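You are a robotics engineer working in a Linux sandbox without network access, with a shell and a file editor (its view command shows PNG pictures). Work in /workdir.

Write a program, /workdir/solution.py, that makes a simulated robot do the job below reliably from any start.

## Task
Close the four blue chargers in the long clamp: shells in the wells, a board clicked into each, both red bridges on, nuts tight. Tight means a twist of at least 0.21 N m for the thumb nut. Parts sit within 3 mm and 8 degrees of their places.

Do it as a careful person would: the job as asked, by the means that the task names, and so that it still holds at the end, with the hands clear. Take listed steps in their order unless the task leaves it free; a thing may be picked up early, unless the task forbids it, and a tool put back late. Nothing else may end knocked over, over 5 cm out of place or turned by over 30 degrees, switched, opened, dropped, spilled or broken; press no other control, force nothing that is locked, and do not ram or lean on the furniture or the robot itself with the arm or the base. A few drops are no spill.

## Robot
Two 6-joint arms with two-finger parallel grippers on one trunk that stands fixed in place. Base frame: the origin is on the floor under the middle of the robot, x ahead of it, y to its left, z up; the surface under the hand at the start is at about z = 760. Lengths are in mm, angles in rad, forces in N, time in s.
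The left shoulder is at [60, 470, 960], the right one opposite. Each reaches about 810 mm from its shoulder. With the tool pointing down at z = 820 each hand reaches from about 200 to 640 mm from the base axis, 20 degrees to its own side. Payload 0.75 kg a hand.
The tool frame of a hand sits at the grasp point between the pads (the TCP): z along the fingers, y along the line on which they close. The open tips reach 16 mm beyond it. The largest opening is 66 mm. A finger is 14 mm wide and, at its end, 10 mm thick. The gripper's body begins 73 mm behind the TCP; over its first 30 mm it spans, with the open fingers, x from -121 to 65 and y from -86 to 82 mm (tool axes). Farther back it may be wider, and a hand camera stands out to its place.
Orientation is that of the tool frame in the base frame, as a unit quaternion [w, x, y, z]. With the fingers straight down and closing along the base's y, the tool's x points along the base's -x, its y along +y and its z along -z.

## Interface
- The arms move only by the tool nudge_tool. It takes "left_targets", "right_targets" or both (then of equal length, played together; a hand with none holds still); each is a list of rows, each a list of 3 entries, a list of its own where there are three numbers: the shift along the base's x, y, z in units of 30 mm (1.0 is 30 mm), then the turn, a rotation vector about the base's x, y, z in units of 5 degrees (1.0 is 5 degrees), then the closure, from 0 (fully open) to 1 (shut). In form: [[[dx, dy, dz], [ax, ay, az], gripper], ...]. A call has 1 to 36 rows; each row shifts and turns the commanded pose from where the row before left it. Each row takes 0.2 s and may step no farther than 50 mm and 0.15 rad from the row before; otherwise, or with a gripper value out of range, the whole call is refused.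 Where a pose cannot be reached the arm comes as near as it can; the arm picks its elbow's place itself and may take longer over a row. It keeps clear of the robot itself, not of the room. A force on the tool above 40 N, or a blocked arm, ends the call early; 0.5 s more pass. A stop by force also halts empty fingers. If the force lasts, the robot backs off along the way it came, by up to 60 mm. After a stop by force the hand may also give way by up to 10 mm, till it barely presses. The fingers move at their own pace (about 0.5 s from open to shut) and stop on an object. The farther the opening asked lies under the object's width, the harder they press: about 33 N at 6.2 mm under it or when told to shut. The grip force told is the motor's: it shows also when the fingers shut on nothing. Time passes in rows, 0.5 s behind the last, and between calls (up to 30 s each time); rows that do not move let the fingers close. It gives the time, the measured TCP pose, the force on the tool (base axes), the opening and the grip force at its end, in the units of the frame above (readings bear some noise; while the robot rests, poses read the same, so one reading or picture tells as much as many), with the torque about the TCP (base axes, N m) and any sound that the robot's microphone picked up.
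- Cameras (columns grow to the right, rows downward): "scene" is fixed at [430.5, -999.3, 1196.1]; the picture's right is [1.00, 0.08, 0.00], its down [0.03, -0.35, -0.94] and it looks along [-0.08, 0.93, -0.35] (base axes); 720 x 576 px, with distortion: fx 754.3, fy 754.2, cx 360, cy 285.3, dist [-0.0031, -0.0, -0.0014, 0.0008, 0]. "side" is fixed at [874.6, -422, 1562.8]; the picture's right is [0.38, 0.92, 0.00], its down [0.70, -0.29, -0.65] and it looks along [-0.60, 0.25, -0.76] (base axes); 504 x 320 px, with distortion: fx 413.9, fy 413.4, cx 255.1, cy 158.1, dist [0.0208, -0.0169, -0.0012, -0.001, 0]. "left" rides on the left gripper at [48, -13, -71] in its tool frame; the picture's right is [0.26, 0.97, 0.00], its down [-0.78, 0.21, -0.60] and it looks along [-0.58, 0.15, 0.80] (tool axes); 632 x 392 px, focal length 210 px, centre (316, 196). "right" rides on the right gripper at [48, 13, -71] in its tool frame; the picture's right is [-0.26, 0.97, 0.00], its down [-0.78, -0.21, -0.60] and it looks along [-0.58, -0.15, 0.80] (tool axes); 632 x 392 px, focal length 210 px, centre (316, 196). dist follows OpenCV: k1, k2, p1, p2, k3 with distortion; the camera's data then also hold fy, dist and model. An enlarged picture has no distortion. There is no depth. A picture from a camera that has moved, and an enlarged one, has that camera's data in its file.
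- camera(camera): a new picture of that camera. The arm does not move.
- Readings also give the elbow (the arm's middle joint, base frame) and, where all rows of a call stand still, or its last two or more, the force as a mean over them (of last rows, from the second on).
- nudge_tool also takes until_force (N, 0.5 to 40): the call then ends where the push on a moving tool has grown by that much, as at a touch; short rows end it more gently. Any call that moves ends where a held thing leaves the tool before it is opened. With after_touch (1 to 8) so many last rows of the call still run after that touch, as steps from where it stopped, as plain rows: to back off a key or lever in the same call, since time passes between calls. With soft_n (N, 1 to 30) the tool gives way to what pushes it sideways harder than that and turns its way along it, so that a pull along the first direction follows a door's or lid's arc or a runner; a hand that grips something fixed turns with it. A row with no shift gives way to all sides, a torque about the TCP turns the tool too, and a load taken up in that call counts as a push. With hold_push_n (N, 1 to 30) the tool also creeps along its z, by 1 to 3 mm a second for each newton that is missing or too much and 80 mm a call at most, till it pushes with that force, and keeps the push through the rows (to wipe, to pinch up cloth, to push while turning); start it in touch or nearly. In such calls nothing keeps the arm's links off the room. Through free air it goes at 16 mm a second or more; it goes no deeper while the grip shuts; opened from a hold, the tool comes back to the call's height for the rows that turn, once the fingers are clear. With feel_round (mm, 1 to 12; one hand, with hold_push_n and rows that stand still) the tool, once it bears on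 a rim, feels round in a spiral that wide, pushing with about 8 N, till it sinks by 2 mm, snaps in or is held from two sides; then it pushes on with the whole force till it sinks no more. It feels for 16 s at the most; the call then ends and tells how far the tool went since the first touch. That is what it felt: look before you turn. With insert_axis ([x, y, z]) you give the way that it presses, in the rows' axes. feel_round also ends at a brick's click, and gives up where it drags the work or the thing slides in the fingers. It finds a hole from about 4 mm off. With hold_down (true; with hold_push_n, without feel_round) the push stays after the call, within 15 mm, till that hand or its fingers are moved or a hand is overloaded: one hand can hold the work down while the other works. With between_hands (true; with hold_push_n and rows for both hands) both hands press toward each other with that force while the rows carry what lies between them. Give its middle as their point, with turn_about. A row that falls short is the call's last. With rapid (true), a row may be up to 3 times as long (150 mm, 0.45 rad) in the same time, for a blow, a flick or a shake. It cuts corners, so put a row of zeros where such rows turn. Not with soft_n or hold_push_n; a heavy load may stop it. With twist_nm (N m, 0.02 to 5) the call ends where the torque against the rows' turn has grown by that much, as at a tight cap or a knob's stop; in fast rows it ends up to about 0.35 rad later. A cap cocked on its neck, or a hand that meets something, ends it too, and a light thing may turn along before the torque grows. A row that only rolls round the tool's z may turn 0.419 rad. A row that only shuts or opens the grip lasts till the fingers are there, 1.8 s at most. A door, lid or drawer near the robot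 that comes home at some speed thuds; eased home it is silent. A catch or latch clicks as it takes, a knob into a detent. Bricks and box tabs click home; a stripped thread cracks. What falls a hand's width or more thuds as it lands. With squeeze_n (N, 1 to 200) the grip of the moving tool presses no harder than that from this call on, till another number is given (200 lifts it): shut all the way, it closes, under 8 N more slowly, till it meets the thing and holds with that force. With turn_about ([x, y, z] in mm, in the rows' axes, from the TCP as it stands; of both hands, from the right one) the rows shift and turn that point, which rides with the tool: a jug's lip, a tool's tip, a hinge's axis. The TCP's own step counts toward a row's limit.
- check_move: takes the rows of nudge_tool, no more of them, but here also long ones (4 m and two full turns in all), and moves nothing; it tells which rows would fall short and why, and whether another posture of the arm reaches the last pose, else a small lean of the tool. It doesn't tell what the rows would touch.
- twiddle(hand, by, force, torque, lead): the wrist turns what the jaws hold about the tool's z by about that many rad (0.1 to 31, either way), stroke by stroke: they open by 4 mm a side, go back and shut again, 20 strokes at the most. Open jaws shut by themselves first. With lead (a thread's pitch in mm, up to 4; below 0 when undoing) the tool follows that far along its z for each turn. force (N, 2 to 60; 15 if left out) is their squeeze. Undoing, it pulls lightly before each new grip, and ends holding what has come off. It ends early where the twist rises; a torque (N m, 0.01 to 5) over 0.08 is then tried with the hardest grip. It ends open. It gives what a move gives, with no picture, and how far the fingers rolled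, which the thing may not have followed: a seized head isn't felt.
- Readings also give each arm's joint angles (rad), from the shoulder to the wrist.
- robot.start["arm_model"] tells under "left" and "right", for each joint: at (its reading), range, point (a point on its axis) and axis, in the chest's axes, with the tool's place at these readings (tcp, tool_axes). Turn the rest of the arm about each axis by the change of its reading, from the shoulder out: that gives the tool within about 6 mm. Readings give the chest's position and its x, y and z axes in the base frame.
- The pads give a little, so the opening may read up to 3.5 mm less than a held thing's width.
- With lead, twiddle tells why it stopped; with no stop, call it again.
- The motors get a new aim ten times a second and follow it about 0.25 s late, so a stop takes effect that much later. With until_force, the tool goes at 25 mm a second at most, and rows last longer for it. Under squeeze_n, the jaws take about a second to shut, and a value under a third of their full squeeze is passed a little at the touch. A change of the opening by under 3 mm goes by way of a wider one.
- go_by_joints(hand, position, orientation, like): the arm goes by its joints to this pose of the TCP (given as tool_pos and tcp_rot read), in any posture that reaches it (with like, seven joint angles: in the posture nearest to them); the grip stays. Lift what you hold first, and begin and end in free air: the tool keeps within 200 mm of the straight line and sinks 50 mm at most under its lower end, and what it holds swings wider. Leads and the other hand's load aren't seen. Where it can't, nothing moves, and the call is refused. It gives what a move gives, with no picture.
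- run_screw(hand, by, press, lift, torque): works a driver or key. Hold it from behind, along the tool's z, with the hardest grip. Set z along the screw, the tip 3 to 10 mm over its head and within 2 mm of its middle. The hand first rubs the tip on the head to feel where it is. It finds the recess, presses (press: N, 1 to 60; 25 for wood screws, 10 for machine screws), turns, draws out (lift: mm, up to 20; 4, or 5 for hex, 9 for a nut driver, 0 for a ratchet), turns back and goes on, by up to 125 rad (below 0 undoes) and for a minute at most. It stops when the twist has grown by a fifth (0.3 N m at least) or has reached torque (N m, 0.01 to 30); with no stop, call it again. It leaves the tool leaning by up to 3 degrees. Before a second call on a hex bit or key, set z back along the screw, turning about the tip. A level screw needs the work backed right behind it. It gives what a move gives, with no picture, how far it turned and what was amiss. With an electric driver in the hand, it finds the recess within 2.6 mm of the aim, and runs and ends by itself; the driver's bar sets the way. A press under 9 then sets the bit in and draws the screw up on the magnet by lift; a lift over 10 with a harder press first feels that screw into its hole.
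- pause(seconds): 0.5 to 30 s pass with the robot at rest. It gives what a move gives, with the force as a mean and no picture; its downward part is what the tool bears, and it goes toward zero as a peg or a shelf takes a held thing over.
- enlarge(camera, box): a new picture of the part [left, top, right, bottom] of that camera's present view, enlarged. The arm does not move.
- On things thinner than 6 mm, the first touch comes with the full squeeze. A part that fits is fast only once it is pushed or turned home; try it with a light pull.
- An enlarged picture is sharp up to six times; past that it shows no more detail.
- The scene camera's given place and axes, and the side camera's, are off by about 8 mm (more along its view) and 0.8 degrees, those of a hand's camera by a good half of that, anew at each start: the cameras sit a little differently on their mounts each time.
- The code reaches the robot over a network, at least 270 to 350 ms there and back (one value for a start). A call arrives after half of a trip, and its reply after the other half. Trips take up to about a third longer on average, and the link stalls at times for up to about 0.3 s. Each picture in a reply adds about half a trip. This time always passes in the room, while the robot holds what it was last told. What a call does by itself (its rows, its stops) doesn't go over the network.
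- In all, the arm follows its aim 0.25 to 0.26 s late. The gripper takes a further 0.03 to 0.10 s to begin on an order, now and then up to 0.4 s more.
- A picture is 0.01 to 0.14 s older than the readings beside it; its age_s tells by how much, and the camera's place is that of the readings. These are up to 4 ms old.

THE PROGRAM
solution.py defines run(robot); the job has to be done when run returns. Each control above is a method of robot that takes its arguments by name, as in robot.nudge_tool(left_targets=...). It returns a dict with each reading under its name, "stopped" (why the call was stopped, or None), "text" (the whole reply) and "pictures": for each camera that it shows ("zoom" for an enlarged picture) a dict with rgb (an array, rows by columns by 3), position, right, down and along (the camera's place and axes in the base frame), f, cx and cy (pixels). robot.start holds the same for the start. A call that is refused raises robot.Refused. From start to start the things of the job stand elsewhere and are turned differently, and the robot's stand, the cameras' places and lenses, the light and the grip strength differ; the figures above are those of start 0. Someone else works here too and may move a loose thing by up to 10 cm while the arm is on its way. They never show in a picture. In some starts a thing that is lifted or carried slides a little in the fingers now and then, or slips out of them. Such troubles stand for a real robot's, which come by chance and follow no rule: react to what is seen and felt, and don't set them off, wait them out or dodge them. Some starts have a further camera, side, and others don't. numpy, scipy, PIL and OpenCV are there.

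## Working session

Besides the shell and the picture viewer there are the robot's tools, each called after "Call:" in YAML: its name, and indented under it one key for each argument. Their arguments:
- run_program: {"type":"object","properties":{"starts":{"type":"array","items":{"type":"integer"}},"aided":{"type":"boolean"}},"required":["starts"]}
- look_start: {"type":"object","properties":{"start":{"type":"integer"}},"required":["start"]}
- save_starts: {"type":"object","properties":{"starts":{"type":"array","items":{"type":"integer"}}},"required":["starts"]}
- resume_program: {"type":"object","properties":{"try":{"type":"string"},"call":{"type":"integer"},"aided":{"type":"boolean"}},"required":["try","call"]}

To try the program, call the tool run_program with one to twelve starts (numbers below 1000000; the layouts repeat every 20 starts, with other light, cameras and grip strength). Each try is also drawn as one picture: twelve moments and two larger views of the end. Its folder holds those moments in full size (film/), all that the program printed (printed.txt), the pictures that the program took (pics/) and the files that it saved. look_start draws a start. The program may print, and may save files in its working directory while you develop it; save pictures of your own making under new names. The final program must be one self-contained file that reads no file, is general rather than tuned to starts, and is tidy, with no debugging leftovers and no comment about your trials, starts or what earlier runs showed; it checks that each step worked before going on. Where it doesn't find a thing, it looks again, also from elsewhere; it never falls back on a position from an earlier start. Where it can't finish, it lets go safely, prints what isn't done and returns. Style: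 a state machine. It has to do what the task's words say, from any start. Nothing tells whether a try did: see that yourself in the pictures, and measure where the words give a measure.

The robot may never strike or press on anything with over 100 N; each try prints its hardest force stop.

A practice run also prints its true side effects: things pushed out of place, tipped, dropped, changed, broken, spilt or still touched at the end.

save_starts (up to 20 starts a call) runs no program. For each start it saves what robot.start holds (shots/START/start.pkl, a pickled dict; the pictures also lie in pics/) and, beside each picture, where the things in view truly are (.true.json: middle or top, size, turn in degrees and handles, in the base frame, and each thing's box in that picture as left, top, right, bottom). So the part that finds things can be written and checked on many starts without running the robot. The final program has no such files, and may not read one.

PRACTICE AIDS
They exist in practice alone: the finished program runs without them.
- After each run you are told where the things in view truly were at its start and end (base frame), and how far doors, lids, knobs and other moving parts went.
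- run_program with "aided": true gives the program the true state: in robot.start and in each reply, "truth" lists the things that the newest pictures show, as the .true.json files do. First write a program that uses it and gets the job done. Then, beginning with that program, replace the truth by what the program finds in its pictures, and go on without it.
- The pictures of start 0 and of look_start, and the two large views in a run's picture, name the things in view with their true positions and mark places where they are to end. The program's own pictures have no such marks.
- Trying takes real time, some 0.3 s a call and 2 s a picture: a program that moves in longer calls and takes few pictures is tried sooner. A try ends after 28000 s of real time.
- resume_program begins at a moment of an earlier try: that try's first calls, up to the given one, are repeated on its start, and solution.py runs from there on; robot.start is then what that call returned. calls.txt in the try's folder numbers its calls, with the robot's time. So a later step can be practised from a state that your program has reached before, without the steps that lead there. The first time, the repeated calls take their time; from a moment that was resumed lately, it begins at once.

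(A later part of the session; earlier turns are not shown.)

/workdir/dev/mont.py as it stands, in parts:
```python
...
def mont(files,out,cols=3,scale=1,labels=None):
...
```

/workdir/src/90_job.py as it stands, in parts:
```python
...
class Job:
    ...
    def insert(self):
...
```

```bash
cd /workdir; ls runs/047_start1167 runs/047_start1167/film; ls runs/047_start1167/pics | wc -l; head -c 1500 runs/047_start1167/calls.txt; cat src/20_arm.py src/50_hand.py src/40_shapes.py
```

```text
runs/047_start1167:
calls.txt
film
film.png
pics
printed.txt
solution.py

runs/047_start1167/film:
00_0s.png
01_48s.png
02_96s.png
03_136s.png
04_224s.png
05_311s.png
06_486s.png
07_666s.png
08_821s.png
09_962s.png
10_1185s.png
11_1374s.png
252
1 0.9 s go_by_joints
2 3.0 s nudge_tool
3 3.3 s camera
4 4.8 s go_by_joints
5 7.6 s nudge_tool
6 7.9 s camera
7 10.0 s nudge_tool
8 10.3 s camera
9 14.4 s nudge_tool
10 14.7 s camera
11 28.7 s nudge_tool
12 29.0 s camera
13 30.9 s nudge_tool
14 32.4 s nudge_tool
15 33.8 s nudge_tool
16 35.3 s nudge_tool
17 36.7 s nudge_tool
18 38.2 s nudge_tool
19 39.6 s nudge_tool
20 41.1 s nudge_tool
21 42.5 s nudge_tool
22 44.2 s nudge_tool
23 45.7 s nudge_tool
24 47.4 s nudge_tool
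25 48.8 s nudge_tool
26 55.3 s nudge_tool
27 55.6 s camera
28 56.4 s enlarge
29 58.2 s nudge_tool
30 59.6 s nudge_tool
31 61.1 s nudge_tool
32 62.5 s nudge_tool
33 64.0 s nudge_tool
34 65.5 s nudge_tool
35 66.9 s nudge_tool
36 68.4 s nudge_tool
37 69.8 s nudge_tool
38 71.4 s nudge_tool
39 72.9 s nudge_tool
40 74.3 s nudge_tool
41 75.8 s nudge_tool
42 77.3 s nudge_tool
43 78.8 s nudge_tool
44 80.2 s nudge_tool
45 81.7 s nudge_tool
46 83.1 s nudge_tool
47 84.8 s nudge_tool
48 86.3 s nudge_tool
49 87.7 s nudge_tool
50 89.2 s nudge_tool
51 90.7 s nudge_tool
52 91.0 s camera
53 96.0 s nudge_tool
54 101.0 s nudge_tool
55 101.3 s camera
56 103.4 s nudge_tool
57 104.9 s nudge_tool
58 106.3 s nudge_tool
59 107.8 s nudge_tool
60 109.2 s nudge_tool
61 110.8 s nudge_tool
62 112.2 s nudge_tool
63 113.7 s nudge_tool
64 115.2 s nudge_tool
65 116.6 s nudge_tool
66 118.3 s nudge_tool
67 119.7 s nudge_tool
68 121.2 s nudge_tool
69 122.6 s nudge_tool
70 124.1 s nudge_tool
71 128.9 s nudge_tool
72 129.3 s camera
73 130.1 s enlarge
# ------------------------------------------------------------------ the arms

DOWN = turn(y=180)          # fingers down, closing along y
ACROSS = turn(z=-90) @ DOWN     # the tool in the frame of a part that it grips across its width
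FULL_OPENING = 66.0
TIP_X, TIP_Z = 3.3, 16.0    # middle of the fingertips in the tool frame
FREE_FORCE = 2.0            # the upward force that friction feigns in a free descent
STILL = [0.0, 0.0, 0.0]


def closure_for(opening):
    return float(np.clip(1 - opening / FULL_OPENING, 0, 1))


class Trouble(Exception):
    """A step did not work; the message says what was seen or felt, the weight how much patience it costs."""

    def __init__(self, message, weight=1):
        super().__init__(message)
        self.weight = weight


class Arm:
    """Kinematics of one arm, and moves that close the loop on its readings."""

    def __init__(self, link, name):
        self.link, self.name = link, name
        self.side = 1 if name == "right" else -1
        model = link.robot.start["arm_model"][name]
        shoulder, elbow, wrist = (np.array(model["point"][i]) for i in (1, 3, 5))
        self.shoulder = shoulder + link.robot.start["chest position"]
        self.upper, self.fore = norm(elbow - shoulder), norm(wrist - elbow)
        self.hand = norm(model["tcp"] - wrist)
        self.crook = np.arctan2(60, 300)
        self.limits = np.delete(model["range"], 2, axis=0)
        self.offsets = np.zeros(6)      # true joint angles less their readings
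        self.closure = 0.0
        self.command = self.joints_at(self.told)
        self.lead = np.zeros(6)         # how far each joint's command is ahead for the sake of its friction

    def read(self, what):
        return self.link.latest[f"{self.name}_{what}"]

    @property
    def told(self):
        w, x, y, z = self.read("tcp_rot")
        return frame(self.read("tool_pos"), Rotation.from_quat([x, y, z, w]).as_matrix())

    @property
    def joints(self):
        return self.joints_at(self.told) + self.offsets

    @property
    def pose(self):
        return self.pose_at(self.joints)

    @property
    def opening(self):
        return self.read("width")

    @property
    def force(self):
        return np.array(self.link.latest.get(f"{self.name}_mean force", self.read("contact_force")))

    @property
    def twist(self):
        """The torque against a clockwise turn about the fingers."""
        return -self.told[:3, 2] @ self.read("ft_torque")

    def wrist(self, pose):
        return pose[:3, 3] - pose[:3, 2] * self.hand

    def stretch(self, pose):
        """What is left of the arm's length at this pose."""
        return self.upper + self.fore - norm(self.wrist(pose) - self.shoulder)

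    def pose_at(self, joints):
        q = np.degrees(joints * [self.side, 1, 1, self.side, 1, self.side])
        crook = np.degrees(self.crook)
        return (shift(*self.shoulder) @ turn(z=q[0]) @ turn(y=q[1] + crook) @ shift(z=self.upper)
                @ turn(y=q[2] - crook) @ shift(z=self.fore) @ turn(z=q[3]) @ turn(y=q[4])
                @ turn(z=q[5]) @ shift(z=self.hand))

    def joints_at(self, pose):
        out = self.wrist(pose) - self.shoulder
        cosine = (out @ out - self.upper ** 2 - self.fore ** 2) / (2 * self.upper * self.fore)
        bend = np.arccos(np.clip(cosine, -1, 1))
        rise = (np.arctan2(norm(out[:2]), out[2])
                - np.arctan2(self.fore * np.sin(bend), self.upper + self.fore * np.cos(bend)))
        yaw = np.arctan2(out[1], out[0])
        hand = (turn(z=np.degrees(yaw)) @ turn(y=np.degrees(rise + bend))).T @ pose
        return np.array([self.side * yaw, rise - self.crook, bend + self.crook,
                         self.side * np.arctan2(hand[1, 2], hand[0, 2]), np.arccos(hand[2, 2]),
                         self.side * np.arctan2(hand[2, 1], -hand[2, 0])])

    def reaches(self, pose, spare=8.0):
        if self.stretch(pose) < spare:
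            return False
        joints = self.joints_at(pose)
        return bool(np.all(joints > self.limits[:, 0] + 0.1) and np.all(joints < self.limits[:, 1] - 0.1))

    def dead_band(self, pose):
        """How far, in rad, each joint's command must lead before the joint moves; the shoulder's grows with its load."""
        out = norm((self.wrist(pose) - self.shoulder)[:2])
        return np.array([3.0, 3 + 0.026 * out, 7.0, 2.5, 3.0, 3.5]) / 1000

    def send(self, commands, rest=0, **options):
        """Commands a path of joint readings, then stands still for some rows."""
        rows = []
        for command in commands:
            step, self.command = gap(self.pose_at(self.command), self.pose_at(command)), command
            parts = int(max(norm(step[:3]) / 48, norm(step[3:]) / 8.5)) + 1
            rows += [[(step[:3] / parts / 30).tolist(), (step[3:] / parts / 5).tolist(), self.closure]] * parts
        rows += [[STILL, STILL, self.closure]] * rest
        for first in range(0, len(rows), 36):
            reply = self.link.call("nudge_tool", **{f"{self.name}_targets": rows[first:first + 36]}, **options)
            if reply["stopped"]:
                self.command, self.lead = self.joints_at(self.told), np.zeros(6)
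                raise Trouble(f"the {self.name} arm was stopped: {reply['stopped']}", weight=4)

    def take_command(self):
        """Sets the command to the present pose, so that it is exactly known from here on."""
        self.command, self.lead = self.joints_at(self.told), np.zeros(6)
        self.link.call("go_by_joints", hand=self.name, position=self.read("tool_pos"),
                       orientation=self.read("tcp_rot"), like=self.read("joint angles"))

    def play(self, path, rest=0, **options):
        """Runs through a path of joint angles; the command of a joint that turns back first crosses its dead band."""
        last, commands = self.joints, []
        sag = self.command - self.lead - last
        for joints in path:
            way, last = np.clip((joints - last) / 0.002, -1, 1), joints
            self.lead = self.lead + abs(way) * (np.sign(way) * self.dead_band(self.pose_at(joints)) - self.lead)
            commands.append(joints + sag + self.lead)
        self.send(commands, rest, **options)

    def roll(self, angle, nudge=STILL, **options):
        """Turns the last joint to an angle, while the tool's command shifts by the nudge."""
        change = self.joints_at(shift(*nudge) @ self.pose_at(self.command)) - self.command
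        change[5] = angle - self.command[5]
        count = int(abs(change[5]) / 0.147) + 1
        self.send(self.command + np.outer(np.arange(1, count + 1) / count, change), **options)

    def steer(self, miss, point):
        """One small step of a point that rides with the tool. The stiff elbow is never turned back for a correction."""
        joints, here = self.joints, self.pose @ point
        slopes = np.transpose([gap(here, self.pose_at(joints + 0.001 * unit) @ point) for unit in np.eye(6)])
        vertical = np.linalg.solve(slopes, [0, 0, miss[2], 0, 0, 0])
        change = np.zeros(6)
        change[2] = np.clip(np.linalg.solve(slopes, miss)[2], *sorted([0, 1.6 * vertical[2]]))
        rising = miss[2] != 0
        weights = np.array([3, 3, 2 * rising, 0.5, 0.5, 1.5])
        free = np.array([True, rising, False, True, True, True])
        change[free] = np.linalg.lstsq(slopes[:, free] * weights[:, None], (miss - slopes @ change) * weights)[0]
        self.play([joints + change / 1000 * part for part in (1 / 3, 2 / 3, 1)])

    def lower(self, goal, point, mouth, aim=0.8, push=6.0, until=lambda: False):
        """Lets a point down to the goal, lined up to within aim at the height of the mouth. Tells whether it met something."""
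        free_forces, pauses = [FREE_FORCE], 0
        for _ in range(70):
            miss = gap(self.pose @ point, goal)
            height, aside = -miss[2], norm(miss[:2])
            if height < 0.8:
                return False
            step, gain = min(height, max(3.0, (height - mouth) / 3)), 0.45
            if height < mouth - 3:
                gain *= max(0.0, 1 - 1 / max(aside, 1))
            elif aside > aim + 0.3 * max(height - step - mouth, 0) and pauses < 8:
                step, gain, pauses = 0.0, 0.7, pauses + 1
            self.steer(np.r_[miss[:2] * gain, -step, miss[3:] * 0.45], point)
            if until() or self.force[2] > np.median(free_forces) + push:
                return True
            if step and height + gap(self.pose @ point, goal)[2] > step / 2:
                free_forces.append(self.force[2])
        raise Trouble(f"the {self.name} hand did not get down")

    def rise(self, height, step=8.0):
        """Goes straight up in corrected steps."""
        goal = shift(z=height) @ self.pose
        for _ in range(20):
            miss = gap(self.pose, goal)
            if miss[2] < 3:
                return
            self.steer(np.r_[miss[:2] * 0.6, min(miss[2], step), miss[3:] * 0.45], np.eye(4))
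        raise Trouble(f"the {self.name} hand did not get up")

    def drawn_in(self, pose):
        """The pose, moved level toward the shoulder if it is out of reach."""
        out = self.wrist(pose) - self.shoulder
        level = np.sqrt((self.upper + self.fore - 10) ** 2 - out[2] ** 2)
        return shift(*out[:2] * min(level / norm(out[:2]) - 1, 0)) @ pose

    def attitude(self, pose):
        """Wrist place, lean and spin of a pose, with the spin counted as the last joint can follow."""
        flipped = pose @ DOWN
        axis = np.cross([0, 0, 1], flipped[:3, 2])
        lean = axis / max(norm(axis), 1e-9) * lean_of(flipped)
        out = self.wrist(pose) - self.shoulder
        bearing = np.degrees(np.arctan2(out[1], out[0]))
        return np.r_[self.wrist(pose), lean, bearing + wrap(heading(turn(*-lean) @ flipped) - bearing)]

    def sweep(self, *goals, pace=35.0):
        """A long move through free air, by way of the given poses."""
        path, last = [], self.attitude(self.pose)
        for goal in goals:
            change = self.attitude(goal) - last
            count = int(1.3 * max(norm(change[:3]) / pace, norm(change[3:]) / 7.5)) + 1
            for t in np.arange(1, count + 1) / count:
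                at = last + change * (t + t * t * (3 - 2 * t)) / 2
                pose = shift(*at[:3]) @ turn(*at[3:6]) @ turn(z=at[6]) @ DOWN @ shift(z=self.hand)
                path.append(self.joints_at(pose))
            last = last + change
        self.play(path, rest=1)

    def set_opening(self, opening, **options):
        self.closure = closure_for(opening)
        self.play([], rest=3, **options)


class Link:
    """The robot's calls, its newest readings and how many boards it has heard click home and stay there."""

    def __init__(self, robot):
        self.robot, self.latest, self.clicks = robot, robot.start, 0

    def call(self, control, **arguments):
        try:
            reply = getattr(self.robot, control)(**arguments)
        except self.robot.Refused as refusal:
            raise Trouble(f"{control} was refused: {refusal}") from refusal
        if "right_tool_pos" in reply:
            self.latest = reply
        heard = str(reply.get("heard"))
        self.clicks += heard.count("snap") - heard.count("pop")
        return reply


# ------------------------------------------------------------------ a hand and its camera


class Hand(Arm):
    """An arm with the camera that rides on it."""

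    def __init__(self, link, name):
        super().__init__(link, name)
        self.told_mount = invert(self.told) @ Shot(link.robot.start["pictures"][name]).pose
        self.mount = self.told_mount
        self.load = None

    def placing(self, pose):
        """The tool's pose that puts the load at this pose."""
        return pose @ invert(self.load.local)

    def check_hold(self):
        if self.opening < self.load.kind.half[0]:
            part, self.load = self.load, None
            raise Trouble(f"the {part.kind.name} has slipped out of the fingers")

    def holds_askew(self):
        """Whether the load's axis is too far from the wrist's to be turned about it."""
        return lean_of(self.load.local @ DOWN) > 5 or norm(self.load.local[:2, 3]) > 3.5

    def picture(self):
        return self.link.call("camera", camera=self.name)["pictures"][self.name]

    def close_up(self, pixel):
        """A shot of what lies round this pixel, three times enlarged."""
        x, y = np.clip(pixel, [105, 65], [525, 325]).astype(int).tolist()
        reply = self.link.call("enlarge", camera=self.name, box=[x - 105, y - 65, x + 105, y + 65])
        return self.develop(reply["pictures"]["zoom"])

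    def develop(self, picture):
        shot = Shot(picture)
        shot.hand, shot.joints = self, self.joints_at(shot.pose @ invert(self.told_mount))
        self.situate(shot)
        for body in finger_corners(self.opening):
            shot.cover(carry(shot.tool, body))
        return shot

    def situate(self, shot):
        shot.tool = self.pose_at(shot.joints + self.offsets)
        shot.pose = shot.tool @ self.mount

    def find_mount(self, pictures):
        """How the camera truly sits on the hand, from the fingers in these pictures."""
        shot = Shot(pictures[0])
        shot.rgb = np.mean([60 * np.log(p["rgb"] + np.float32(10)) for p in pictures], axis=0)
        shot.pose = self.told_mount
        model = finger_outline(self.opening)
        moves = moves_about(shot.pose, span(10, 1), span(10, 1), span(20, 2), [0], [0], [0])
        tool = shot.search(model, np.eye(4), moves)
        fit = shot.fit(model, tool, shot.pose, [3, 3, 6, 0.25, 0.25, 0.25], expected=np.eye(4))
        return fit._replace(pose=invert(fit.pose) @ self.told_mount)


class Atlas:
    """A Kalman filter over both arms' joint offsets, their cameras' mounts and the two fixtures' places."""

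    SLOTS = {"right": np.arange(12), "left": np.arange(12, 24), "clamp": np.arange(24, 27), "tray": np.arange(27, 30)}
    OFFSET_SPREAD = [1.0, 1.0, 1.0, 2.5, 2.5, 2.5]
    FIT_SPREAD = [0.3, 0.3, 0.4, 0.1, 0.15, 0.05]
    DRIFT = 0.1     # degrees of offset that a radian of joint travel may bring

    def __init__(self, hands):
        self.hands, self.known, self.seen_at = hands, set(), {}
        self.state = np.zeros(30)
        self.spread = np.diag(np.square((self.OFFSET_SPREAD + [3, 3, 6, 0.25, 0.25, 0.25]) * 2 + [100, 100, 30] * 2))

    def pose(self, fixture, state=None):
        x, y, yaw = (self.state if state is None else state)[self.SLOTS[fixture.name]]
        return shift(x, y, TABLE + fixture.height) @ turn(z=yaw)

    def reset(self, slots, values, covariance):
        self.state[slots] = values
        self.spread[slots], self.spread[:, slots] = 0, 0
        self.spread[np.ix_(slots, slots)] = covariance
        self.publish()

    def set_mount(self, hand, fit):
        self.reset(self.SLOTS[hand.name][6:], as_vector(invert(hand.told_mount) @ fit.pose), invert(fit.information))

    def set_place(self, fixture, pose):
        self.reset(self.SLOTS[fixture.name], [*pose[:2, 3], heading(pose)], np.diag(np.square([60, 60, 20])))
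        self.known.add(fixture)

    def loosen(self, fixture):
        """Allows for a loose fixture's having been nudged."""
        slots = self.SLOTS[fixture.name]
        self.spread[slots, slots] += np.square([3, 3, 1.5])

    def publish(self):
        for hand in self.hands:
            own = self.state[self.SLOTS[hand.name]]
            hand.offsets, hand.mount = np.radians(own[:6]), hand.told_mount @ as_pose(own[6:])

    def linearise(self, shot, fixture, pose, state):
        """How far from the given pose the fixture should appear in the shot, and the slopes of that."""
        hand, slots = shot.hand, self.SLOTS[shot.hand.name]

        def apparent(values):
            camera = hand.pose_at(shot.joints + np.radians(values[slots[:6]])) @ hand.told_mount
            camera = camera @ as_pose(values[slots[6:]])
            return as_vector(invert(pose) @ shot.pose @ invert(camera) @ self.pose(fixture, values))

        here, slopes = apparent(state), np.zeros((6, 30))
        for slot in (*slots, *self.SLOTS[fixture.name]):
            slopes[:, slot] = (apparent(state + 0.01 * np.eye(30)[slot]) - here) / 0.01
        return here, slopes

    def doubt(self, shot, fixture):
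        """The covariance of where the fixture will appear in the shot."""
        slots = self.SLOTS[shot.hand.name][:6]
        travel = abs(shot.joints - self.seen_at.get(shot.hand.name, shot.joints)).sum()
        self.spread[slots, slots] += self.DRIFT ** 2 * travel
        self.seen_at[shot.hand.name] = shot.joints
        slopes = self.linearise(shot, fixture, self.pose(fixture), self.state)[1]
        return slopes @ self.spread @ slopes.T + np.diag(np.square(self.FIT_SPREAD))

    def learn(self, shot, fixture, fit):
        """Takes in a fit of the fixture, unless it is too far from what was expected."""
        noise = 4 * invert(fit.information) + np.diag(np.square(self.FIT_SPREAD))
        state = self.state
        for _ in range(3):
            here, slopes = self.linearise(shot, fixture, fit.pose, state)
            surprise = slopes @ (state - self.state) - here
            weights = invert(slopes @ self.spread @ slopes.T + noise)
            gain = self.spread @ slopes.T @ weights
            state = self.state + gain @ surprise
        if surprise @ weights @ surprise > 60:
            return False
        self.state, self.spread = state, self.spread - gain @ slopes @ self.spread
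        self.publish()
        shot.hand.situate(shot)
        return True


# ------------------------------------------------------------------ shapes
# Each thing has its origin in the middle of its top face and its length along y.

TABLE = 760.0
MAT_DEPTH = 200.0       # how far the mat reaches from the clamp toward the robot


def finger_outline(opening):
    """The fingers' edges as a hand's own camera sees them, in the tool frame."""
    tip, heel, front = np.array([4.9, 0.08, 14.79]), np.array([-1.36, 0.08, 14.79]), np.array([8.0, 2.19, 15.76])
    edges = np.vstack([line(front, front + [6.18, 12.99, -30], 20, GREEN), line(heel, tip, 4, GREEN),
                       line(heel + [-16.38, 4.59, -45], heel, 20, GREEN)])
    edges[:, 1] += opening / 2
    return np.vstack([edges, edges * [1, -1, 1, -1, 1, -1, 1, 1, 1]])


def finger_corners(opening):
    finger = np.array([[8, 0, 16], [8, 2.2, 16], [-1.4, 0, 15], [-1.4, 2.2, 15], [14, 15, -14], [24, 5, -42],
                       [24, 36, -42], [-34, 7, -75], [-34, 45, -75]]) + [0, opening / 2, 0]
    return finger, finger * [1, -1, 1]


def hand_surface(opening):
    """Points on the fingers and on the undersides of their rail, the camera and the motor."""
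    fingers = [np.linspace(a, b, 8) for finger in finger_corners(opening) for a, b in combinations(finger, 2)]
    return np.vstack([*fingers, lattice(span(32, 8), span(88, 8), [-73]), lattice(span(16, 8) + 50, span(32, 8), [-68]),
                      lattice(span(36, 9) - 86, span(45, 9), [-92])])


def paleness(rgb):
    red, green, _ = np.moveaxis(rgb, -1, 0)
    return np.clip(np.minimum((red / green - 0.78) / 0.1, (1.6 - red / green) / 0.1), -1, 1)


def blueness(rgb):
    _, green, blue = np.moveaxis(rgb, -1, 0)
    return np.clip((blue / green - 1.25) / 0.15, -1, 1)


def redness(rgb):
    red, green, blue = np.moveaxis(rgb, -1, 0)
    return np.clip((red / np.maximum(green, blue) - 1.35) / 0.25, -1, 1)


def brassiness(rgb):
    red, _, blue = np.moveaxis(rgb, -1, 0)
    return np.minimum(paleness(rgb), np.maximum((red / blue - 1.05) / 0.1, (blue > 215) - 1))


def green_by(rgb, factor):
    red, green, blue = np.moveaxis(rgb, -1, 0)
    return (green > factor * red) & (green > blue)


def tray_colours(rgb):
    return np.maximum(paleness(rgb), blueness(rgb))


@dataclass(eq=False)
class Kind:
    name: str
    half: tuple             # half its width and length
    height: float
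    outline: np.ndarray     # the edges of its top face
    colour: object          # gives 1 for its colour and -1 for others
    patch: float = 0.0      # how far along y from the middle that colour shows
    bite: float = 0.0       # how far the fingertips go under its top
    spins: tuple = (0,)     # turns about z that leave it the same
    hole: np.ndarray = None
    foot: tuple = ()        # lower edges that the camera of the holding hand sees
    skirt: float = 0.0      # how far down the sides look like the top face
    play: tuple = (6, 6, 0.7, 0.7, 0.7, 5)     # how far its pose may be from where it was last seen
    least_support: float = 0.55                 # the share of its outline that a picture must bear out

    @property
    def opening(self):
        return 2 * self.half[0] + 13

    def edges(self, eye):
        """The outline as seen from a place in the thing's frame: a skirt in view shows by its lower edge."""
        edges = self.outline.copy()
        near = np.cross(eye - edges[:, :3], edges[:, 3:6])[:, 2] > 0
        edges[near & ~edges[:, 6:].any(1), 2] -= self.skirt
        return edges

    def body(self, pose):
        return block(pose, self.half, -self.height, -0.5)


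WELLS, POSTS, POCKETS = (101.0, 29.0, -29.0, -101.0), (65.0, -65.0), (-90.0, -30.0, 30.0, 90.0)
POST_HALF, STUD_TOP, TAB_HALF, TAB_HEIGHT = (4.5, 4.5), 50.5, (13.0, 160.0), 7.0

CLAMP = Kind("clamp", (30.1, 135.0), 35.5, np.vstack(
    [rectangle((30.1, 135.0), 0, 5, RED)] + [placed(shift(y=y), stadium((12.45, 21.05), 0, 3.5, -RED)) for y in WELLS]),
    paleness)
TRAY = Kind("tray", (52.7, 125.2), 29.0, rectangle((52.7, 125.2), 0, 5, RED), tray_colours)
SHELL = Kind("shell", (10.0, 19.0), 57.0, stadium((8.55, 17.95), 0, 2, 0.7 * RED - 1.4 * BLUE), blueness, patch=15, bite=22,
             foot=stadium((9.8, 19.2), -39.5, 1.5, (BLUE - RED) / 2)[18:27])
SHELL_RIM = np.vstack([SHELL.outline, stadium((9.85, 19.1), 0, 1.5, ANY_CHANGE)])
PRONG_HEADS = np.vstack([placed(shift(y=y), rectangle((2.9, 0.55), -38, 0.7, RED)) for y in (-6.35, 6.35)])
SOCKET = rectangle((2.55, 6.2), 0, 1.2, -GREEN)
BASE_PLATE = rectangle((7.05, 15.3), -39, 1.5, 2 * GREEN - RED - BLUE)
BOARD = Kind("board", (7.95, 18.2), 40.0, np.vstack([stadium((7.9, 18.1), 0, 2.5, ANY_CHANGE), SOCKET]), paleness,
             patch=12, bite=16, hole=SOCKET, foot=BASE_PLATE[BASE_PLATE[:, 1] > 10], skirt=3.4)
SQUARE_HOLE, ROUND_HOLE = rectangle((5.55, 5.55), 0, 2.5, -RED), stadium((4.05, 4.05), 0, 1.5, -RED)
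BRIDGE = Kind("bridge", (11.0, 53.9), 14.0, np.vstack([rectangle((11.0, 53.9), 0, 3, (RED - GREEN) / 2), SQUARE_HOLE]),
              redness, patch=45, bite=12, spins=(0, 180), least_support=0.75)
NUT = Kind("nut", (14.0, 14.0), 16.0, np.vstack([stadium((13.4, 13.4), 0, 2.5, ANY_CHANGE), ROUND_HOLE]),
           brassiness, patch=9, bite=13, spins=tuple(range(0, 360, 15)), hole=ROUND_HOLE,
           play=(6, 6, 1, 8, 8, 0.1))
EMPTY_POCKETS = {SHELL: stadium((11.15, 20.5), 0, 4, -RED), BOARD: rectangle((7.2, 17.8), 0, 4, -RED)}

# How a part may land after it has slipped. The nut on its rim has its origin on its axis, which lies along y.
BOSS = np.vstack([stadium((9.0, 9.0), 0, 2, ANY_CHANGE), ROUND_HOLE])
RIM_ARC = placed(turn(x=90), stadium((14.0, 14.0), 0, 2, ANY_CHANGE)[3:19])
UPTURNED_NUT = replace(NUT, name="upturned nut", hole=BOSS,
                       outline=np.vstack([stadium((13.6, 13.6), -4, 2.5, ANY_CHANGE), ROUND_HOLE]))
EDGEWISE_NUT = Kind("edgewise nut", (14.0, 8.0), 14.0, np.vstack(
    [placed(turn(z=spin) @ shift(y=6), np.vstack([RIM_ARC, line((14, -12, 0), (14, 0, 0), 5, ANY_CHANGE)]))
     for spin in (0, 180)]), brassiness, patch=2, bite=8, spins=(0, 180))
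EDGEWISE_BRIDGE = replace(BRIDGE, name="edgewise bridge", half=(7.0, 53.9), height=22.0,
                          outline=rectangle((7.0, 53.9), 0, 3, (RED - GREEN) / 2))
FALLEN = {NUT: (UPTURNED_NUT, EDGEWISE_NUT), BRIDGE: (EDGEWISE_BRIDGE,)}

# The height and slope of a bridge that lies on the tray, or has one end on the mat.
PERCHES = [(TRAY.height, 0)] + [(BRIDGE.half[1] * np.sin(np.radians(abs(slope))), slope) for slope in range(-27, 28, 9)]


@dataclass(eq=False)
class Part:
    """A part, at a pose in the frame of what carries it: a fixture, a hand or (None) the table."""
    kind: Kind
    carrier: object
    local: np.ndarray


@dataclass(eq=False)
class Seat(Part):
    """A place for a part, which it enters at a depth above its end; it may stop short by the leeway."""
    depth: float
    leeway: float = 3.5


RIM, CAP_TOP = 26.0, 29.0     # heights of a seated shell and of its clicked board over the clamp
SHELL_SEATS = [Seat(SHELL, CLAMP, shift(0, y, RIM), 17, leeway=5) for y in WELLS]
BOARD_SEATS = [Seat(BOARD, CLAMP, shift(0, y, CAP_TOP), 38, leeway=19) for y in WELLS]
BRIDGE_SEATS = [Seat(BRIDGE, CLAMP, shift(0, y, CAP_TOP + BRIDGE.height), 22) for y in POSTS]
NUT_SEATS = [Seat(NUT, CLAMP, shift(0, y, CAP_TOP + BRIDGE.height + NUT.height), 7, leeway=9.5) for y in POSTS]
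JOB = SHELL_SEATS + BOARD_SEATS + BRIDGE_SEATS + NUT_SEATS
TRAY_POCKETS = ([Seat(SHELL, TRAY, shift(27, y, 33), 15) for y in POCKETS]
                + [Seat(BOARD, TRAY, shift(-27, y, 21.8), 18) for y in POCKETS])
RESTS = TRAY_POCKETS + SHELL_SEATS[:1] + [Seat(BRIDGE, TRAY, shift(0, y, BRIDGE.height), 0) for y in (-95, -60, 0, 60, 95)]
```

View /workdir/runs/047_start1167/film.png

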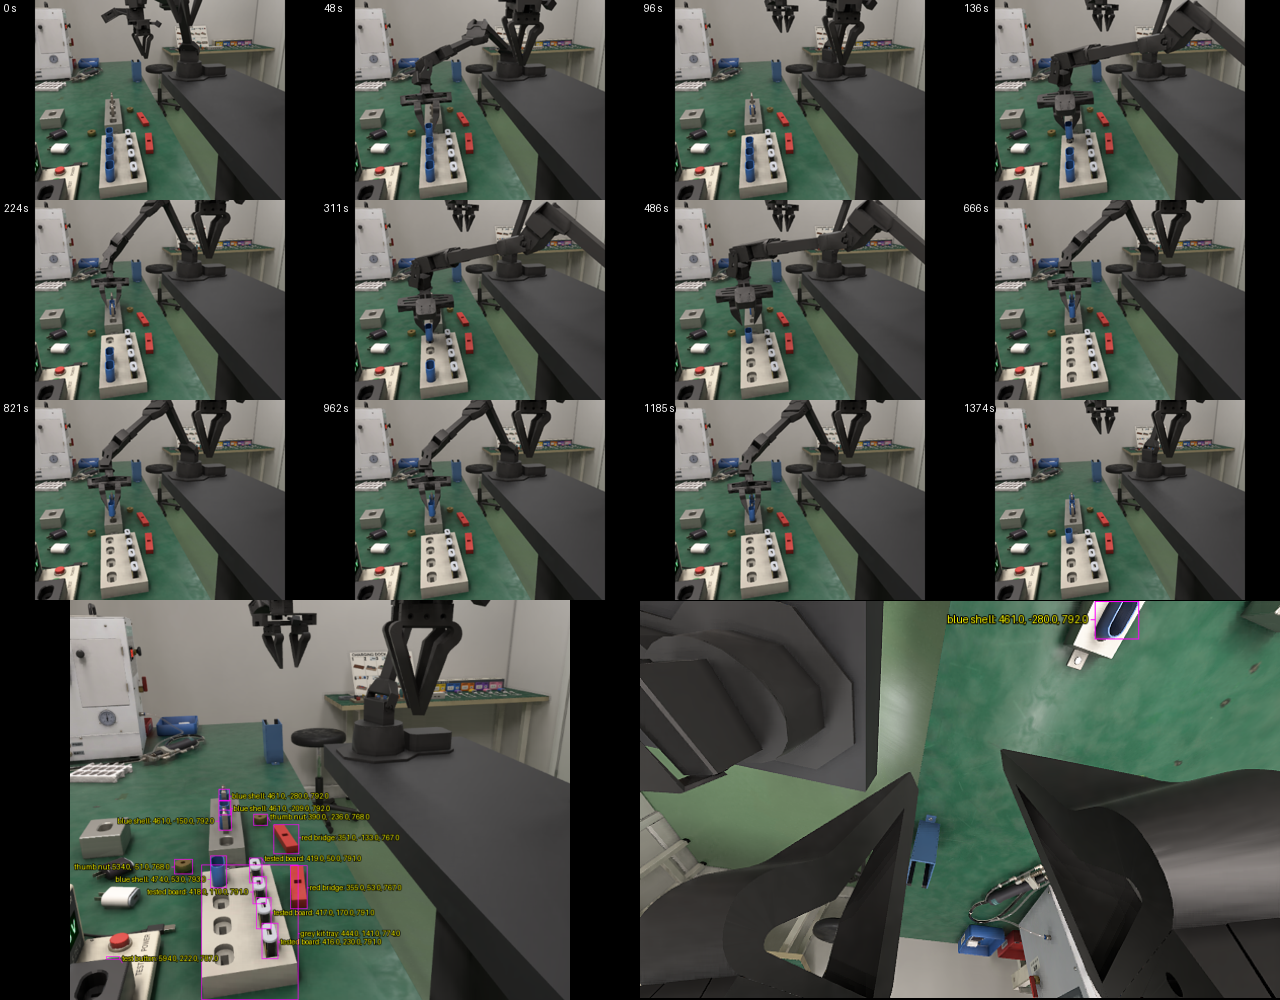

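```bash
cd /workdir; ls runs/047_start1167/pics | sed -n '1,260p' | grep png | tr '\n' ' '; grep -n "camera\|enlarge" runs/047_start1167/calls.txt | awk '{print $1,$2,$4}' | cut -d: -f2 | tr '\n' ';'; cat dev/mont.py; cat dev/harness.py dev/trace.py
```

```text
000_left.png 000_right.png 000_scene.png 000_side.png 003_left.png 007_right.png 009_right.png 012_right.png 015_right.png 034_right.png 035_zoom.png 065_right.png 069_left.png 091_left.png 092_zoom.png 116_left.png 120_right.png 139_right.png 140_zoom.png 163_right.png 167_left.png 182_left.png 183_zoom.png 202_left.png 203_zoom.png 233_left.png 236_right.png 252_right.png 269_right.png 270_zoom.png 291_right.png 294_left.png 310_left.png 311_zoom.png 332_left.png 335_right.png 353_right.png 354_zoom.png 373_right.png 374_zoom.png 385_right.png 386_zoom.png 398_right.png 399_zoom.png 412_right.png 413_zoom.png 425_right.png 426_zoom.png 434_right.png 435_zoom.png 452_right.png 453_zoom.png 462_right.png 464_zoom.png 472_right.png 473_zoom.png 485_right.png 486_zoom.png 495_right.png 496_zoom.png 511_right.png 512_zoom.png 533_right.png 534_zoom.png 542_right.png 543_zoom.png 552_right.png 553_zoom.png 568_right.png 569_zoom.png 581_right.png 582_zoom.png 595_right.png 596_zoom.png 604_right.png 605_zoom.png 615_right.png 616_zoom.png 631_right.png 632_zoom.png 639_right.png 640_zoom.png 651_right.png 652_zoom.png 663_right.png 664_zoom.png 676_right.png 677_zoom.png 690_right.png 691_zoom.png 702_right.png 703_zoom.png 721_right.png 722_zoom.png 744_right.png 745_zoom.png 753_right.png 754_zoom.png 764_right.png 765_zoom.png 786_right.png 787_zoom.png 801_right.png 802_zoom.png 814_right.png 815_zoom.png 828_right.png 829_zoom.png 841_right.png 842_zoom.png 863_right.png 864_zoom.png 872_right.png 873_zoom.png 887_right.png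 888_zoom.png 898_right.png 899_zoom.png 914_right.png 915_zoom.png 930_right.png 931_zoom.png 948_right.png 949_zoom.png 968_right.png 969_zoom.png 3 3.3 camera;6 7.9 camera;8 10.3 camera;10 14.7 camera;12 29.0 camera;27 55.6 camera;28 56.4 enlarge;52 91.0 camera;55 101.3 camera;72 129.3 camera;73 130.1 enlarge;94 160.2 camera;97 171.6 camera;113 200.7 camera;114 201.6 enlarge;135 231.6 camera;138 241.8 camera;151 264.7 camera;152 265.4 enlarge;170 291.0 camera;171 291.7 enlarge;198 330.9 camera;201 342.0 camera;216 364.1 camera;231 392.3 camera;232 393.0 enlarge;252 421.8 camera;255 431.4 camera;270 457.9 camera;271 458.8 enlarge;290 485.9 camera;293 496.7 camera;310 525.2 camera;311 526.0 enlarge;329 551.6 camera;330 552.3 enlarge;341 567.5 camera;342 568.1 enlarge;353 583.2 camera;354 583.9 enlarge;366 600.6 camera;367 601.3 enlarge;379 618.1 camera;380 618.8 enlarge;388 629.5 camera;389 630.2 enlarge;405 653.0 camera;406 653.7 enlarge;415 665.7 camera;416 666.4 enlarge;424 677.1 camera;425 677.8 enlarge;437 694.6 camera;438 695.3 enlarge;446 706.0 camera;447 706.7 enlarge;462 727.9 camera;463 728.5 enlarge;483 756.8 camera;484 757.6 enlarge;492 768.1 camera;493 768.9 enlarge;501 779.8 camera;502 780.5 enlarge;517 801.6 camera;518 802.3 enlarge;530 818.9 camera;531 819.6 enlarge;543 836.3 camera;544 837.1 enlarge;552 847.9 camera;553 848.5 enlarge;563 862.2 camera;564 862.9 enlarge;578 882.6 camera;579 883.2 enlarge;586 892.6 camera;587 893.3 enlarge;598 908.2 camera;599 908.9 enlarge;609 922.6 camera;610 923.4 enlarge;622 940.1 camera;623 940.9 enlarge;636 958.9 camera;637 959.7 enlarge;647 973.4 camera;648 974.1 enlarge;666 999.6 camera;667 1000.4 enlarge;688 1030.3 camera;689 1030.9 enlarge;697 1041.8 camera;698 1042.6 enlarge;708 1056.4 camera;709 1057.3 enlarge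;729 1085.8 camera;730 1086.6 enlarge;744 1106.3 camera;745 1107.2 enlarge;757 1123.9 camera;758 1124.7 enlarge;770 1141.3 camera;771 1142.1 enlarge;783 1158.8 camera;784 1159.5 enlarge;804 1187.9 camera;805 1188.7 enlarge;813 1199.5 camera;814 1200.2 enlarge;828 1220.0 camera;829 1220.8 enlarge;839 1234.5 camera;840 1235.2 enlarge;854 1259.3 camera;855 1260.2 enlarge;870 1281.7 camera;871 1282.5 enlarge;888 1306.7 camera;889 1307.4 enlarge;907 1333.1 camera;908 1333.9 enlarge;import sys,cv2,numpy as np
def mont(files,out,cols=3,scale=1,labels=None):
    ims=[cv2.imread(f) if isinstance(f,str) else f for f in files]
    H=max(i.shape[0] for i in ims);W=max(i.shape[1] for i in ims)
    L=[]
    for k,(f,i) in enumerate(zip(files,ims)):
        c=np.zeros((H,W,3),np.uint8); c[:i.shape[0],:i.shape[1]]=i
        lab=labels[k] if labels else (f.split('/')[-1][:-4] if isinstance(f,str) else str(k))
        cv2.putText(c,lab,(5,20),0,0.6,(0,255,255),2); L.append(c)
    while len(L)%cols: L.append(np.zeros((H,W,3),np.uint8))
    m=np.vstack([np.hstack(L[i:i+cols]) for i in range(0,len(L),cols)])
    if scale!=1: m=cv2.resize(m,None,fx=scale,fy=scale,interpolation=cv2.INTER_AREA)
    cv2.imwrite(out,m)
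if __name__=='__main__':
    d=sys.argv[1]; cols=int(sys.argv[2]); sc=float(sys.argv[3])
    mont([f'{d}/p{int(n):03d}.png' for n in sys.argv[4:]],'/workdir/tmp/m.png',cols,sc)


# ---- development harness
import pickle as _pickle, time as _time, os as _os
np.set_printoptions(precision=2, suppress=True, linewidth=200)
_OFF = globals().get('_OFF', 0)
class _End(BaseException): pass
class _Spy:
    """Logs every call; with REPLAY=(run folder, calls) first answers from that run's log."""
    def __init__(s, robot, replay):
        s._r = robot; s.Refused = robot.Refused; s.log = []; s.n = 0; s.old = []; s.start = robot.start
        if replay:
            s.dir = '/workdir/runs/' + replay[0]; s.old = _pickle.load(open(s.dir + '/log.pkl', 'rb'))[:replay[1] + 1]
            s.start = s._fill(s.old[0][2])
        s.log.append(('start', {}, s._strip(s.start)))
    def _fill(s, r):
        return {**r, 'pictures': {c: {**p, 'rgb': cv2.imread(s.dir + '/' + p['file'])[:, :, ::-1]} for c, p in r['pictures'].items()}}
    def _strip(s, r):
        out = {k: v for k, v in r.items() if k != 'pictures'}; out['pictures'] = {}
        for c, p in r.get('pictures', {}).items():
            s.n += 1; f = f'p{s.n:03d}.png'
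            if not _OFF: cv2.imwrite(f, np.ascontiguousarray(p['rgb'][:, :, ::-1]))
            out['pictures'][c] = {**{k: v for k, v in p.items() if k != 'rgb'}, 'file': f}
            p['file'] = f
        return out
    @property
    def live(s): return len(s.log) >= len(s.old)
    def __getattr__(s, name):
        def f(**k):
            if not s.live:
                was, k, r = s.old[len(s.log)]; assert was == name, (len(s.log), was, name); r = s._fill(r)
            elif _OFF: raise _End
            else: r = getattr(s._r, name)(**k)
            s.log.append((name, k, s._strip(r))); return r
        return f
_print = print
def print(*a, **k):
    if _OFF: return _print(*a, **k)
    if not SPY.live: return
    with open('trace.txt', 'a') as f: _print(f'[{len(SPY.log) - 1}]', *a, file=f)
    if str(a[0]).startswith(('Not', 'Done')): _print(f'[{len(SPY.log) - 1}]', ' '.join(map(str, a))[:110])
_run = globals().get('run')
def run(robot):
    global SPY
    SPY = spy = _Spy(robot, globals().get('REPLAY')); t0 = _time.time()
    try: (globals().get('main') or _run)(spy)
    except _End: pass
    finally:
        if not _OFF: _pickle.dump(spy.log, open('log.pkl', 'wb'))
        _print('real time', round(_time.time() - t0), 'calls', len(spy.log) - 1, 'pics', spy.n)


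# ---- development tracing and checkpoints
import io as _io, sys as _sys, types as _types
_CONST = {f'{n}{i}': o for n in ('JOB', 'RESTS') for i, o in enumerate(globals()[n])}
_CONST.update({k.name: k for k in (CLAMP, TRAY, SHELL, BOARD, BRIDGE, NUT, UPTURNED_NUT, EDGEWISE_NUT, EDGEWISE_BRIDGE)})
def _dump(job):
    ids = {id(o): n for n, o in _CONST.items()}; ids[id(job.link.robot)] = 'robot'
    class P(_pickle.Pickler):
        def persistent_id(s, o):
            if isinstance(o, type) and globals().get(o.__name__) is o and o.__module__ == Job.__module__: return 'class:' + o.__name__
            return ids.get(id(o))
    keep = job.link.latest; job.link.latest = None; f = _io.BytesIO(); P(f).dump(job.__dict__); job.link.latest = keep; return f.getvalue()
def _restore(job, data):
    class U(_pickle.Unpickler):
        def persistent_load(s, n): return job.link.robot if n == 'robot' else globals()[n[6:]] if n.startswith('class:') else _CONST[n]
    d = U(_io.BytesIO(data)).load(); job.__dict__.update(pops=0, silent_presses=0); job.__dict__.update(d)
def _v(v, d=1): return '(' + ' '.join(f'{x:.{d}f}' for x in v) + ')'
VERBOSE = globals().get('VERBOSE', 1); _steps = []; POINTS = {}
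def _wrap(cls, name, after=None, before=None):
    f = getattr(cls, name)
    def g(s, *a, **k):
        b = before(s, *a, **k) if before else None
        r = f(s, *a, **k)
        if after: after(s, r, b, *a, **k)
        return r
    g.__name__ = name; setattr(cls, name, g)
def _lower_before(h, goal, point, mouth, **k): _steps.clear(); h._g = (goal, point, mouth)
def _lower_after(h, r, b, goal, point, mouth, **k):
    h._g = None; print(f'   lower n{len(_steps)} met={r}', *_steps[-(12 if VERBOSE > 1 else 7):])
def _steer_after(h, r, b, *a):
    if getattr(h, '_g', None):
        e = -gap(h.pose @ h._g[1], h._g[0]); _steps.append(f'[{e[0]:.1f} {e[1]:.1f} z{e[2]:.1f} F{h.force[2]:.0f}{" " + str(h.link.latest["heard"]) if h.link.latest.get("heard") else ""}]')
_wrap(Arm, 'lower', _lower_after, _lower_before); _wrap(Arm, 'steer', _steer_after)
def _show_fit(s, r, b, model, pose, *a, **k): s.last = r if not any(model is k.hole for k in (BOARD, NUT, UPTURNED_NUT)) or not hasattr(s, 'last') else s.last
_wrap(Shot, 'fit', _show_fit)
_wrap(Bench, 'confirm', lambda s, r, b, shot, part, *a, **k: print(f'   confirm p{SPY.n} {part.kind.name} {r} s{shot.last.support:.2f}/{shot.last.count} moved', _v(as_vector(invert(b) @ s.pose(part))), 'at', _v(part.local[:3, 3]), 'notray' * (TRAY not in s.atlas.known)), lambda s, shot, part, *a, **k: s.pose(part))
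_wrap(Bench, 'confirm_load', lambda s, r, b, shot: print(f'   load p{SPY.n} {r} s{shot.last.support:.2f}/{shot.last.count} slid', _v(as_vector(invert(b) @ shot.hand.load.local)), f'w{shot.hand.opening}', 'notray' * (TRAY not in s.atlas.known)), lambda s, shot: shot.hand.load.local)
def _state(name):
    f = getattr(Job, name)
    def g(job, *a):
        if not a: POINTS[len(SPY.log) - 1, name] = _dump(job)
        if name in globals().get('STOP', ()) and SPY.moved: raise _End
        SPY.moved = True
        if name == 'approach':
            p = job.plan; print(f'== {len(JOB) - len(job.open_seats)} {p.part.kind.name} {p.hand.name} cost {p.cost:.0f} tilt {lean_of(p.grip @ DOWN):.0f} along {p.grip[1, 3]:.0f} from', _v(job.bench.pose(p.part)[:3, 3], 0), 'to', p.seat.carrier and p.seat.carrier.name, _v(p.seat.local[:3, 3], 0))
        elif VERBOSE > 1 or name in ('search', 'divert', 'straddle', 'turn_over', 'reclick', 'give_up', 'finish'): print(' >', name)
        return f(job, *a)
    g.__name__ = name; setattr(Job, name, g)
for _n in 'choose search look_below approach grasp bring divert insert release turn_over click thread straddle screw tighten reclick verify give_up finish'.split():
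    if hasattr(Job, _n): _state(_n)
def _call_after(s, r, b, control, **k):
    if control == 'twiddle': print('   twiddle', k['by'], {x: r.get(x) for x in ('fingers rolled', 'strokes', 'stopped', 'heard', 'right_width', 't')})
    elif r.get('heard') and r['heard'] != 'snap': print('   heard', r['heard'])
_wrap(Link, 'call', _call_after)
def _roll_after(h, r, b, angle, *a, **k): _rolls.append(f'{h.twist*100:.0f}' if abs(angle+STROKE)>.01 else '|')
_rolls = []; _wrap(Arm, 'roll', _roll_after)
def _rolls_out(job, r, b):
    if r.__name__ != 'screw': print('   rolls', job.strokes, *_rolls[-45:], f'twist {job.twist:.3f}', 'grip', max(r.get('right_finger_force', 0) for _, _, r in SPY.log[-12:])); _rolls.clear()
for _n in ('screw', 'tighten'): _wrap(Job, _n, _rolls_out)
_wrap(Bench, 'follow', lambda s, r, b, shot, f: r or print(f'   missed p{SPY.n} {f.name} s{shot.last.support:.2f}/{shot.last.count}'))
def main(robot):
    SPY.moved = False
    try:
        if 'RESUME' not in globals(): return Job(robot).run()
        folder, call, name = RESUME; old = _pickle.load(open(f'/workdir/runs/{folder}/log.pkl', 'rb')); points = _pickle.load(open(f'/workdir/runs/{folder}/points.pkl', 'rb'))
        POINTS.update({k: v for k, v in points.items() if k[0] < call})
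        SPY.log = old[:call + 1]; SPY.n = sum(len(r['pictures']) for _, _, r in SPY.log)
        job = Job.__new__(Job); job.link = Link(robot); _restore(job, points[call, name])
        job.link.latest = [r for _, _, r in SPY.log if 'right_tool_pos' in r][-1]
        job.survey = getattr(job, globals().get('ENTER', name)); _d = _dump
        def first(): del job.survey; return getattr(job, globals().get('ENTER', name))
        job.survey = first; job.run()
    finally:
        if not _OFF: _pickle.dump(POINTS, open('points.pkl', 'wb'))
_bp = by_prongs
def by_prongs(shot, pose):
    r = _bp(shot, pose)
    if r is not pose: print('   zoom', _v(as_vector(invert(pose) @ r)))
    return r
```

```bash
cd /workdir; python3 - <<'E'
import sys; sys.path.insert(0,'dev')
from mont import mont
d='runs/047_start1167/pics/'
mont([d+f+'.png' for f in ['335_right','353_right','354_zoom','373_right','374_zoom','426_zoom','542_right','543_zoom','899_zoom']],'tmp/m.png',3,0.95)
E
cat runs/047_start1167/pics/354_zoom.json; cat runs/047_start1167/pics/353_right.json; ls runs/047_start1167/pics | head -12
```

```text
{"position": [466.6, -82.0, 942.8], "right": [0.9745, -0.1949, -0.1109], "down": [-0.1914, -0.9806, 0.0425], "along": [-0.1171, -0.0202, -0.9929], "f": 630.9, "cx": 334.1, "cy": 202.0, "age_s": 0.024}{"position": [466.7, -81.9, 943.1], "right": [0.9746, -0.1947, -0.1105], "down": [-0.1912, -0.9807, 0.042], "along": [-0.1166, -0.0199, -0.993], "f": 209.6, "cx": 316.0, "cy": 196.0, "age_s": 0.05}000_left.json
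000_left.png
000_right.json
000_right.png
000_scene.json
000_scene.png
000_side.json
000_side.png
003_left.json
003_left.png
007_right.json
007_right.png
```

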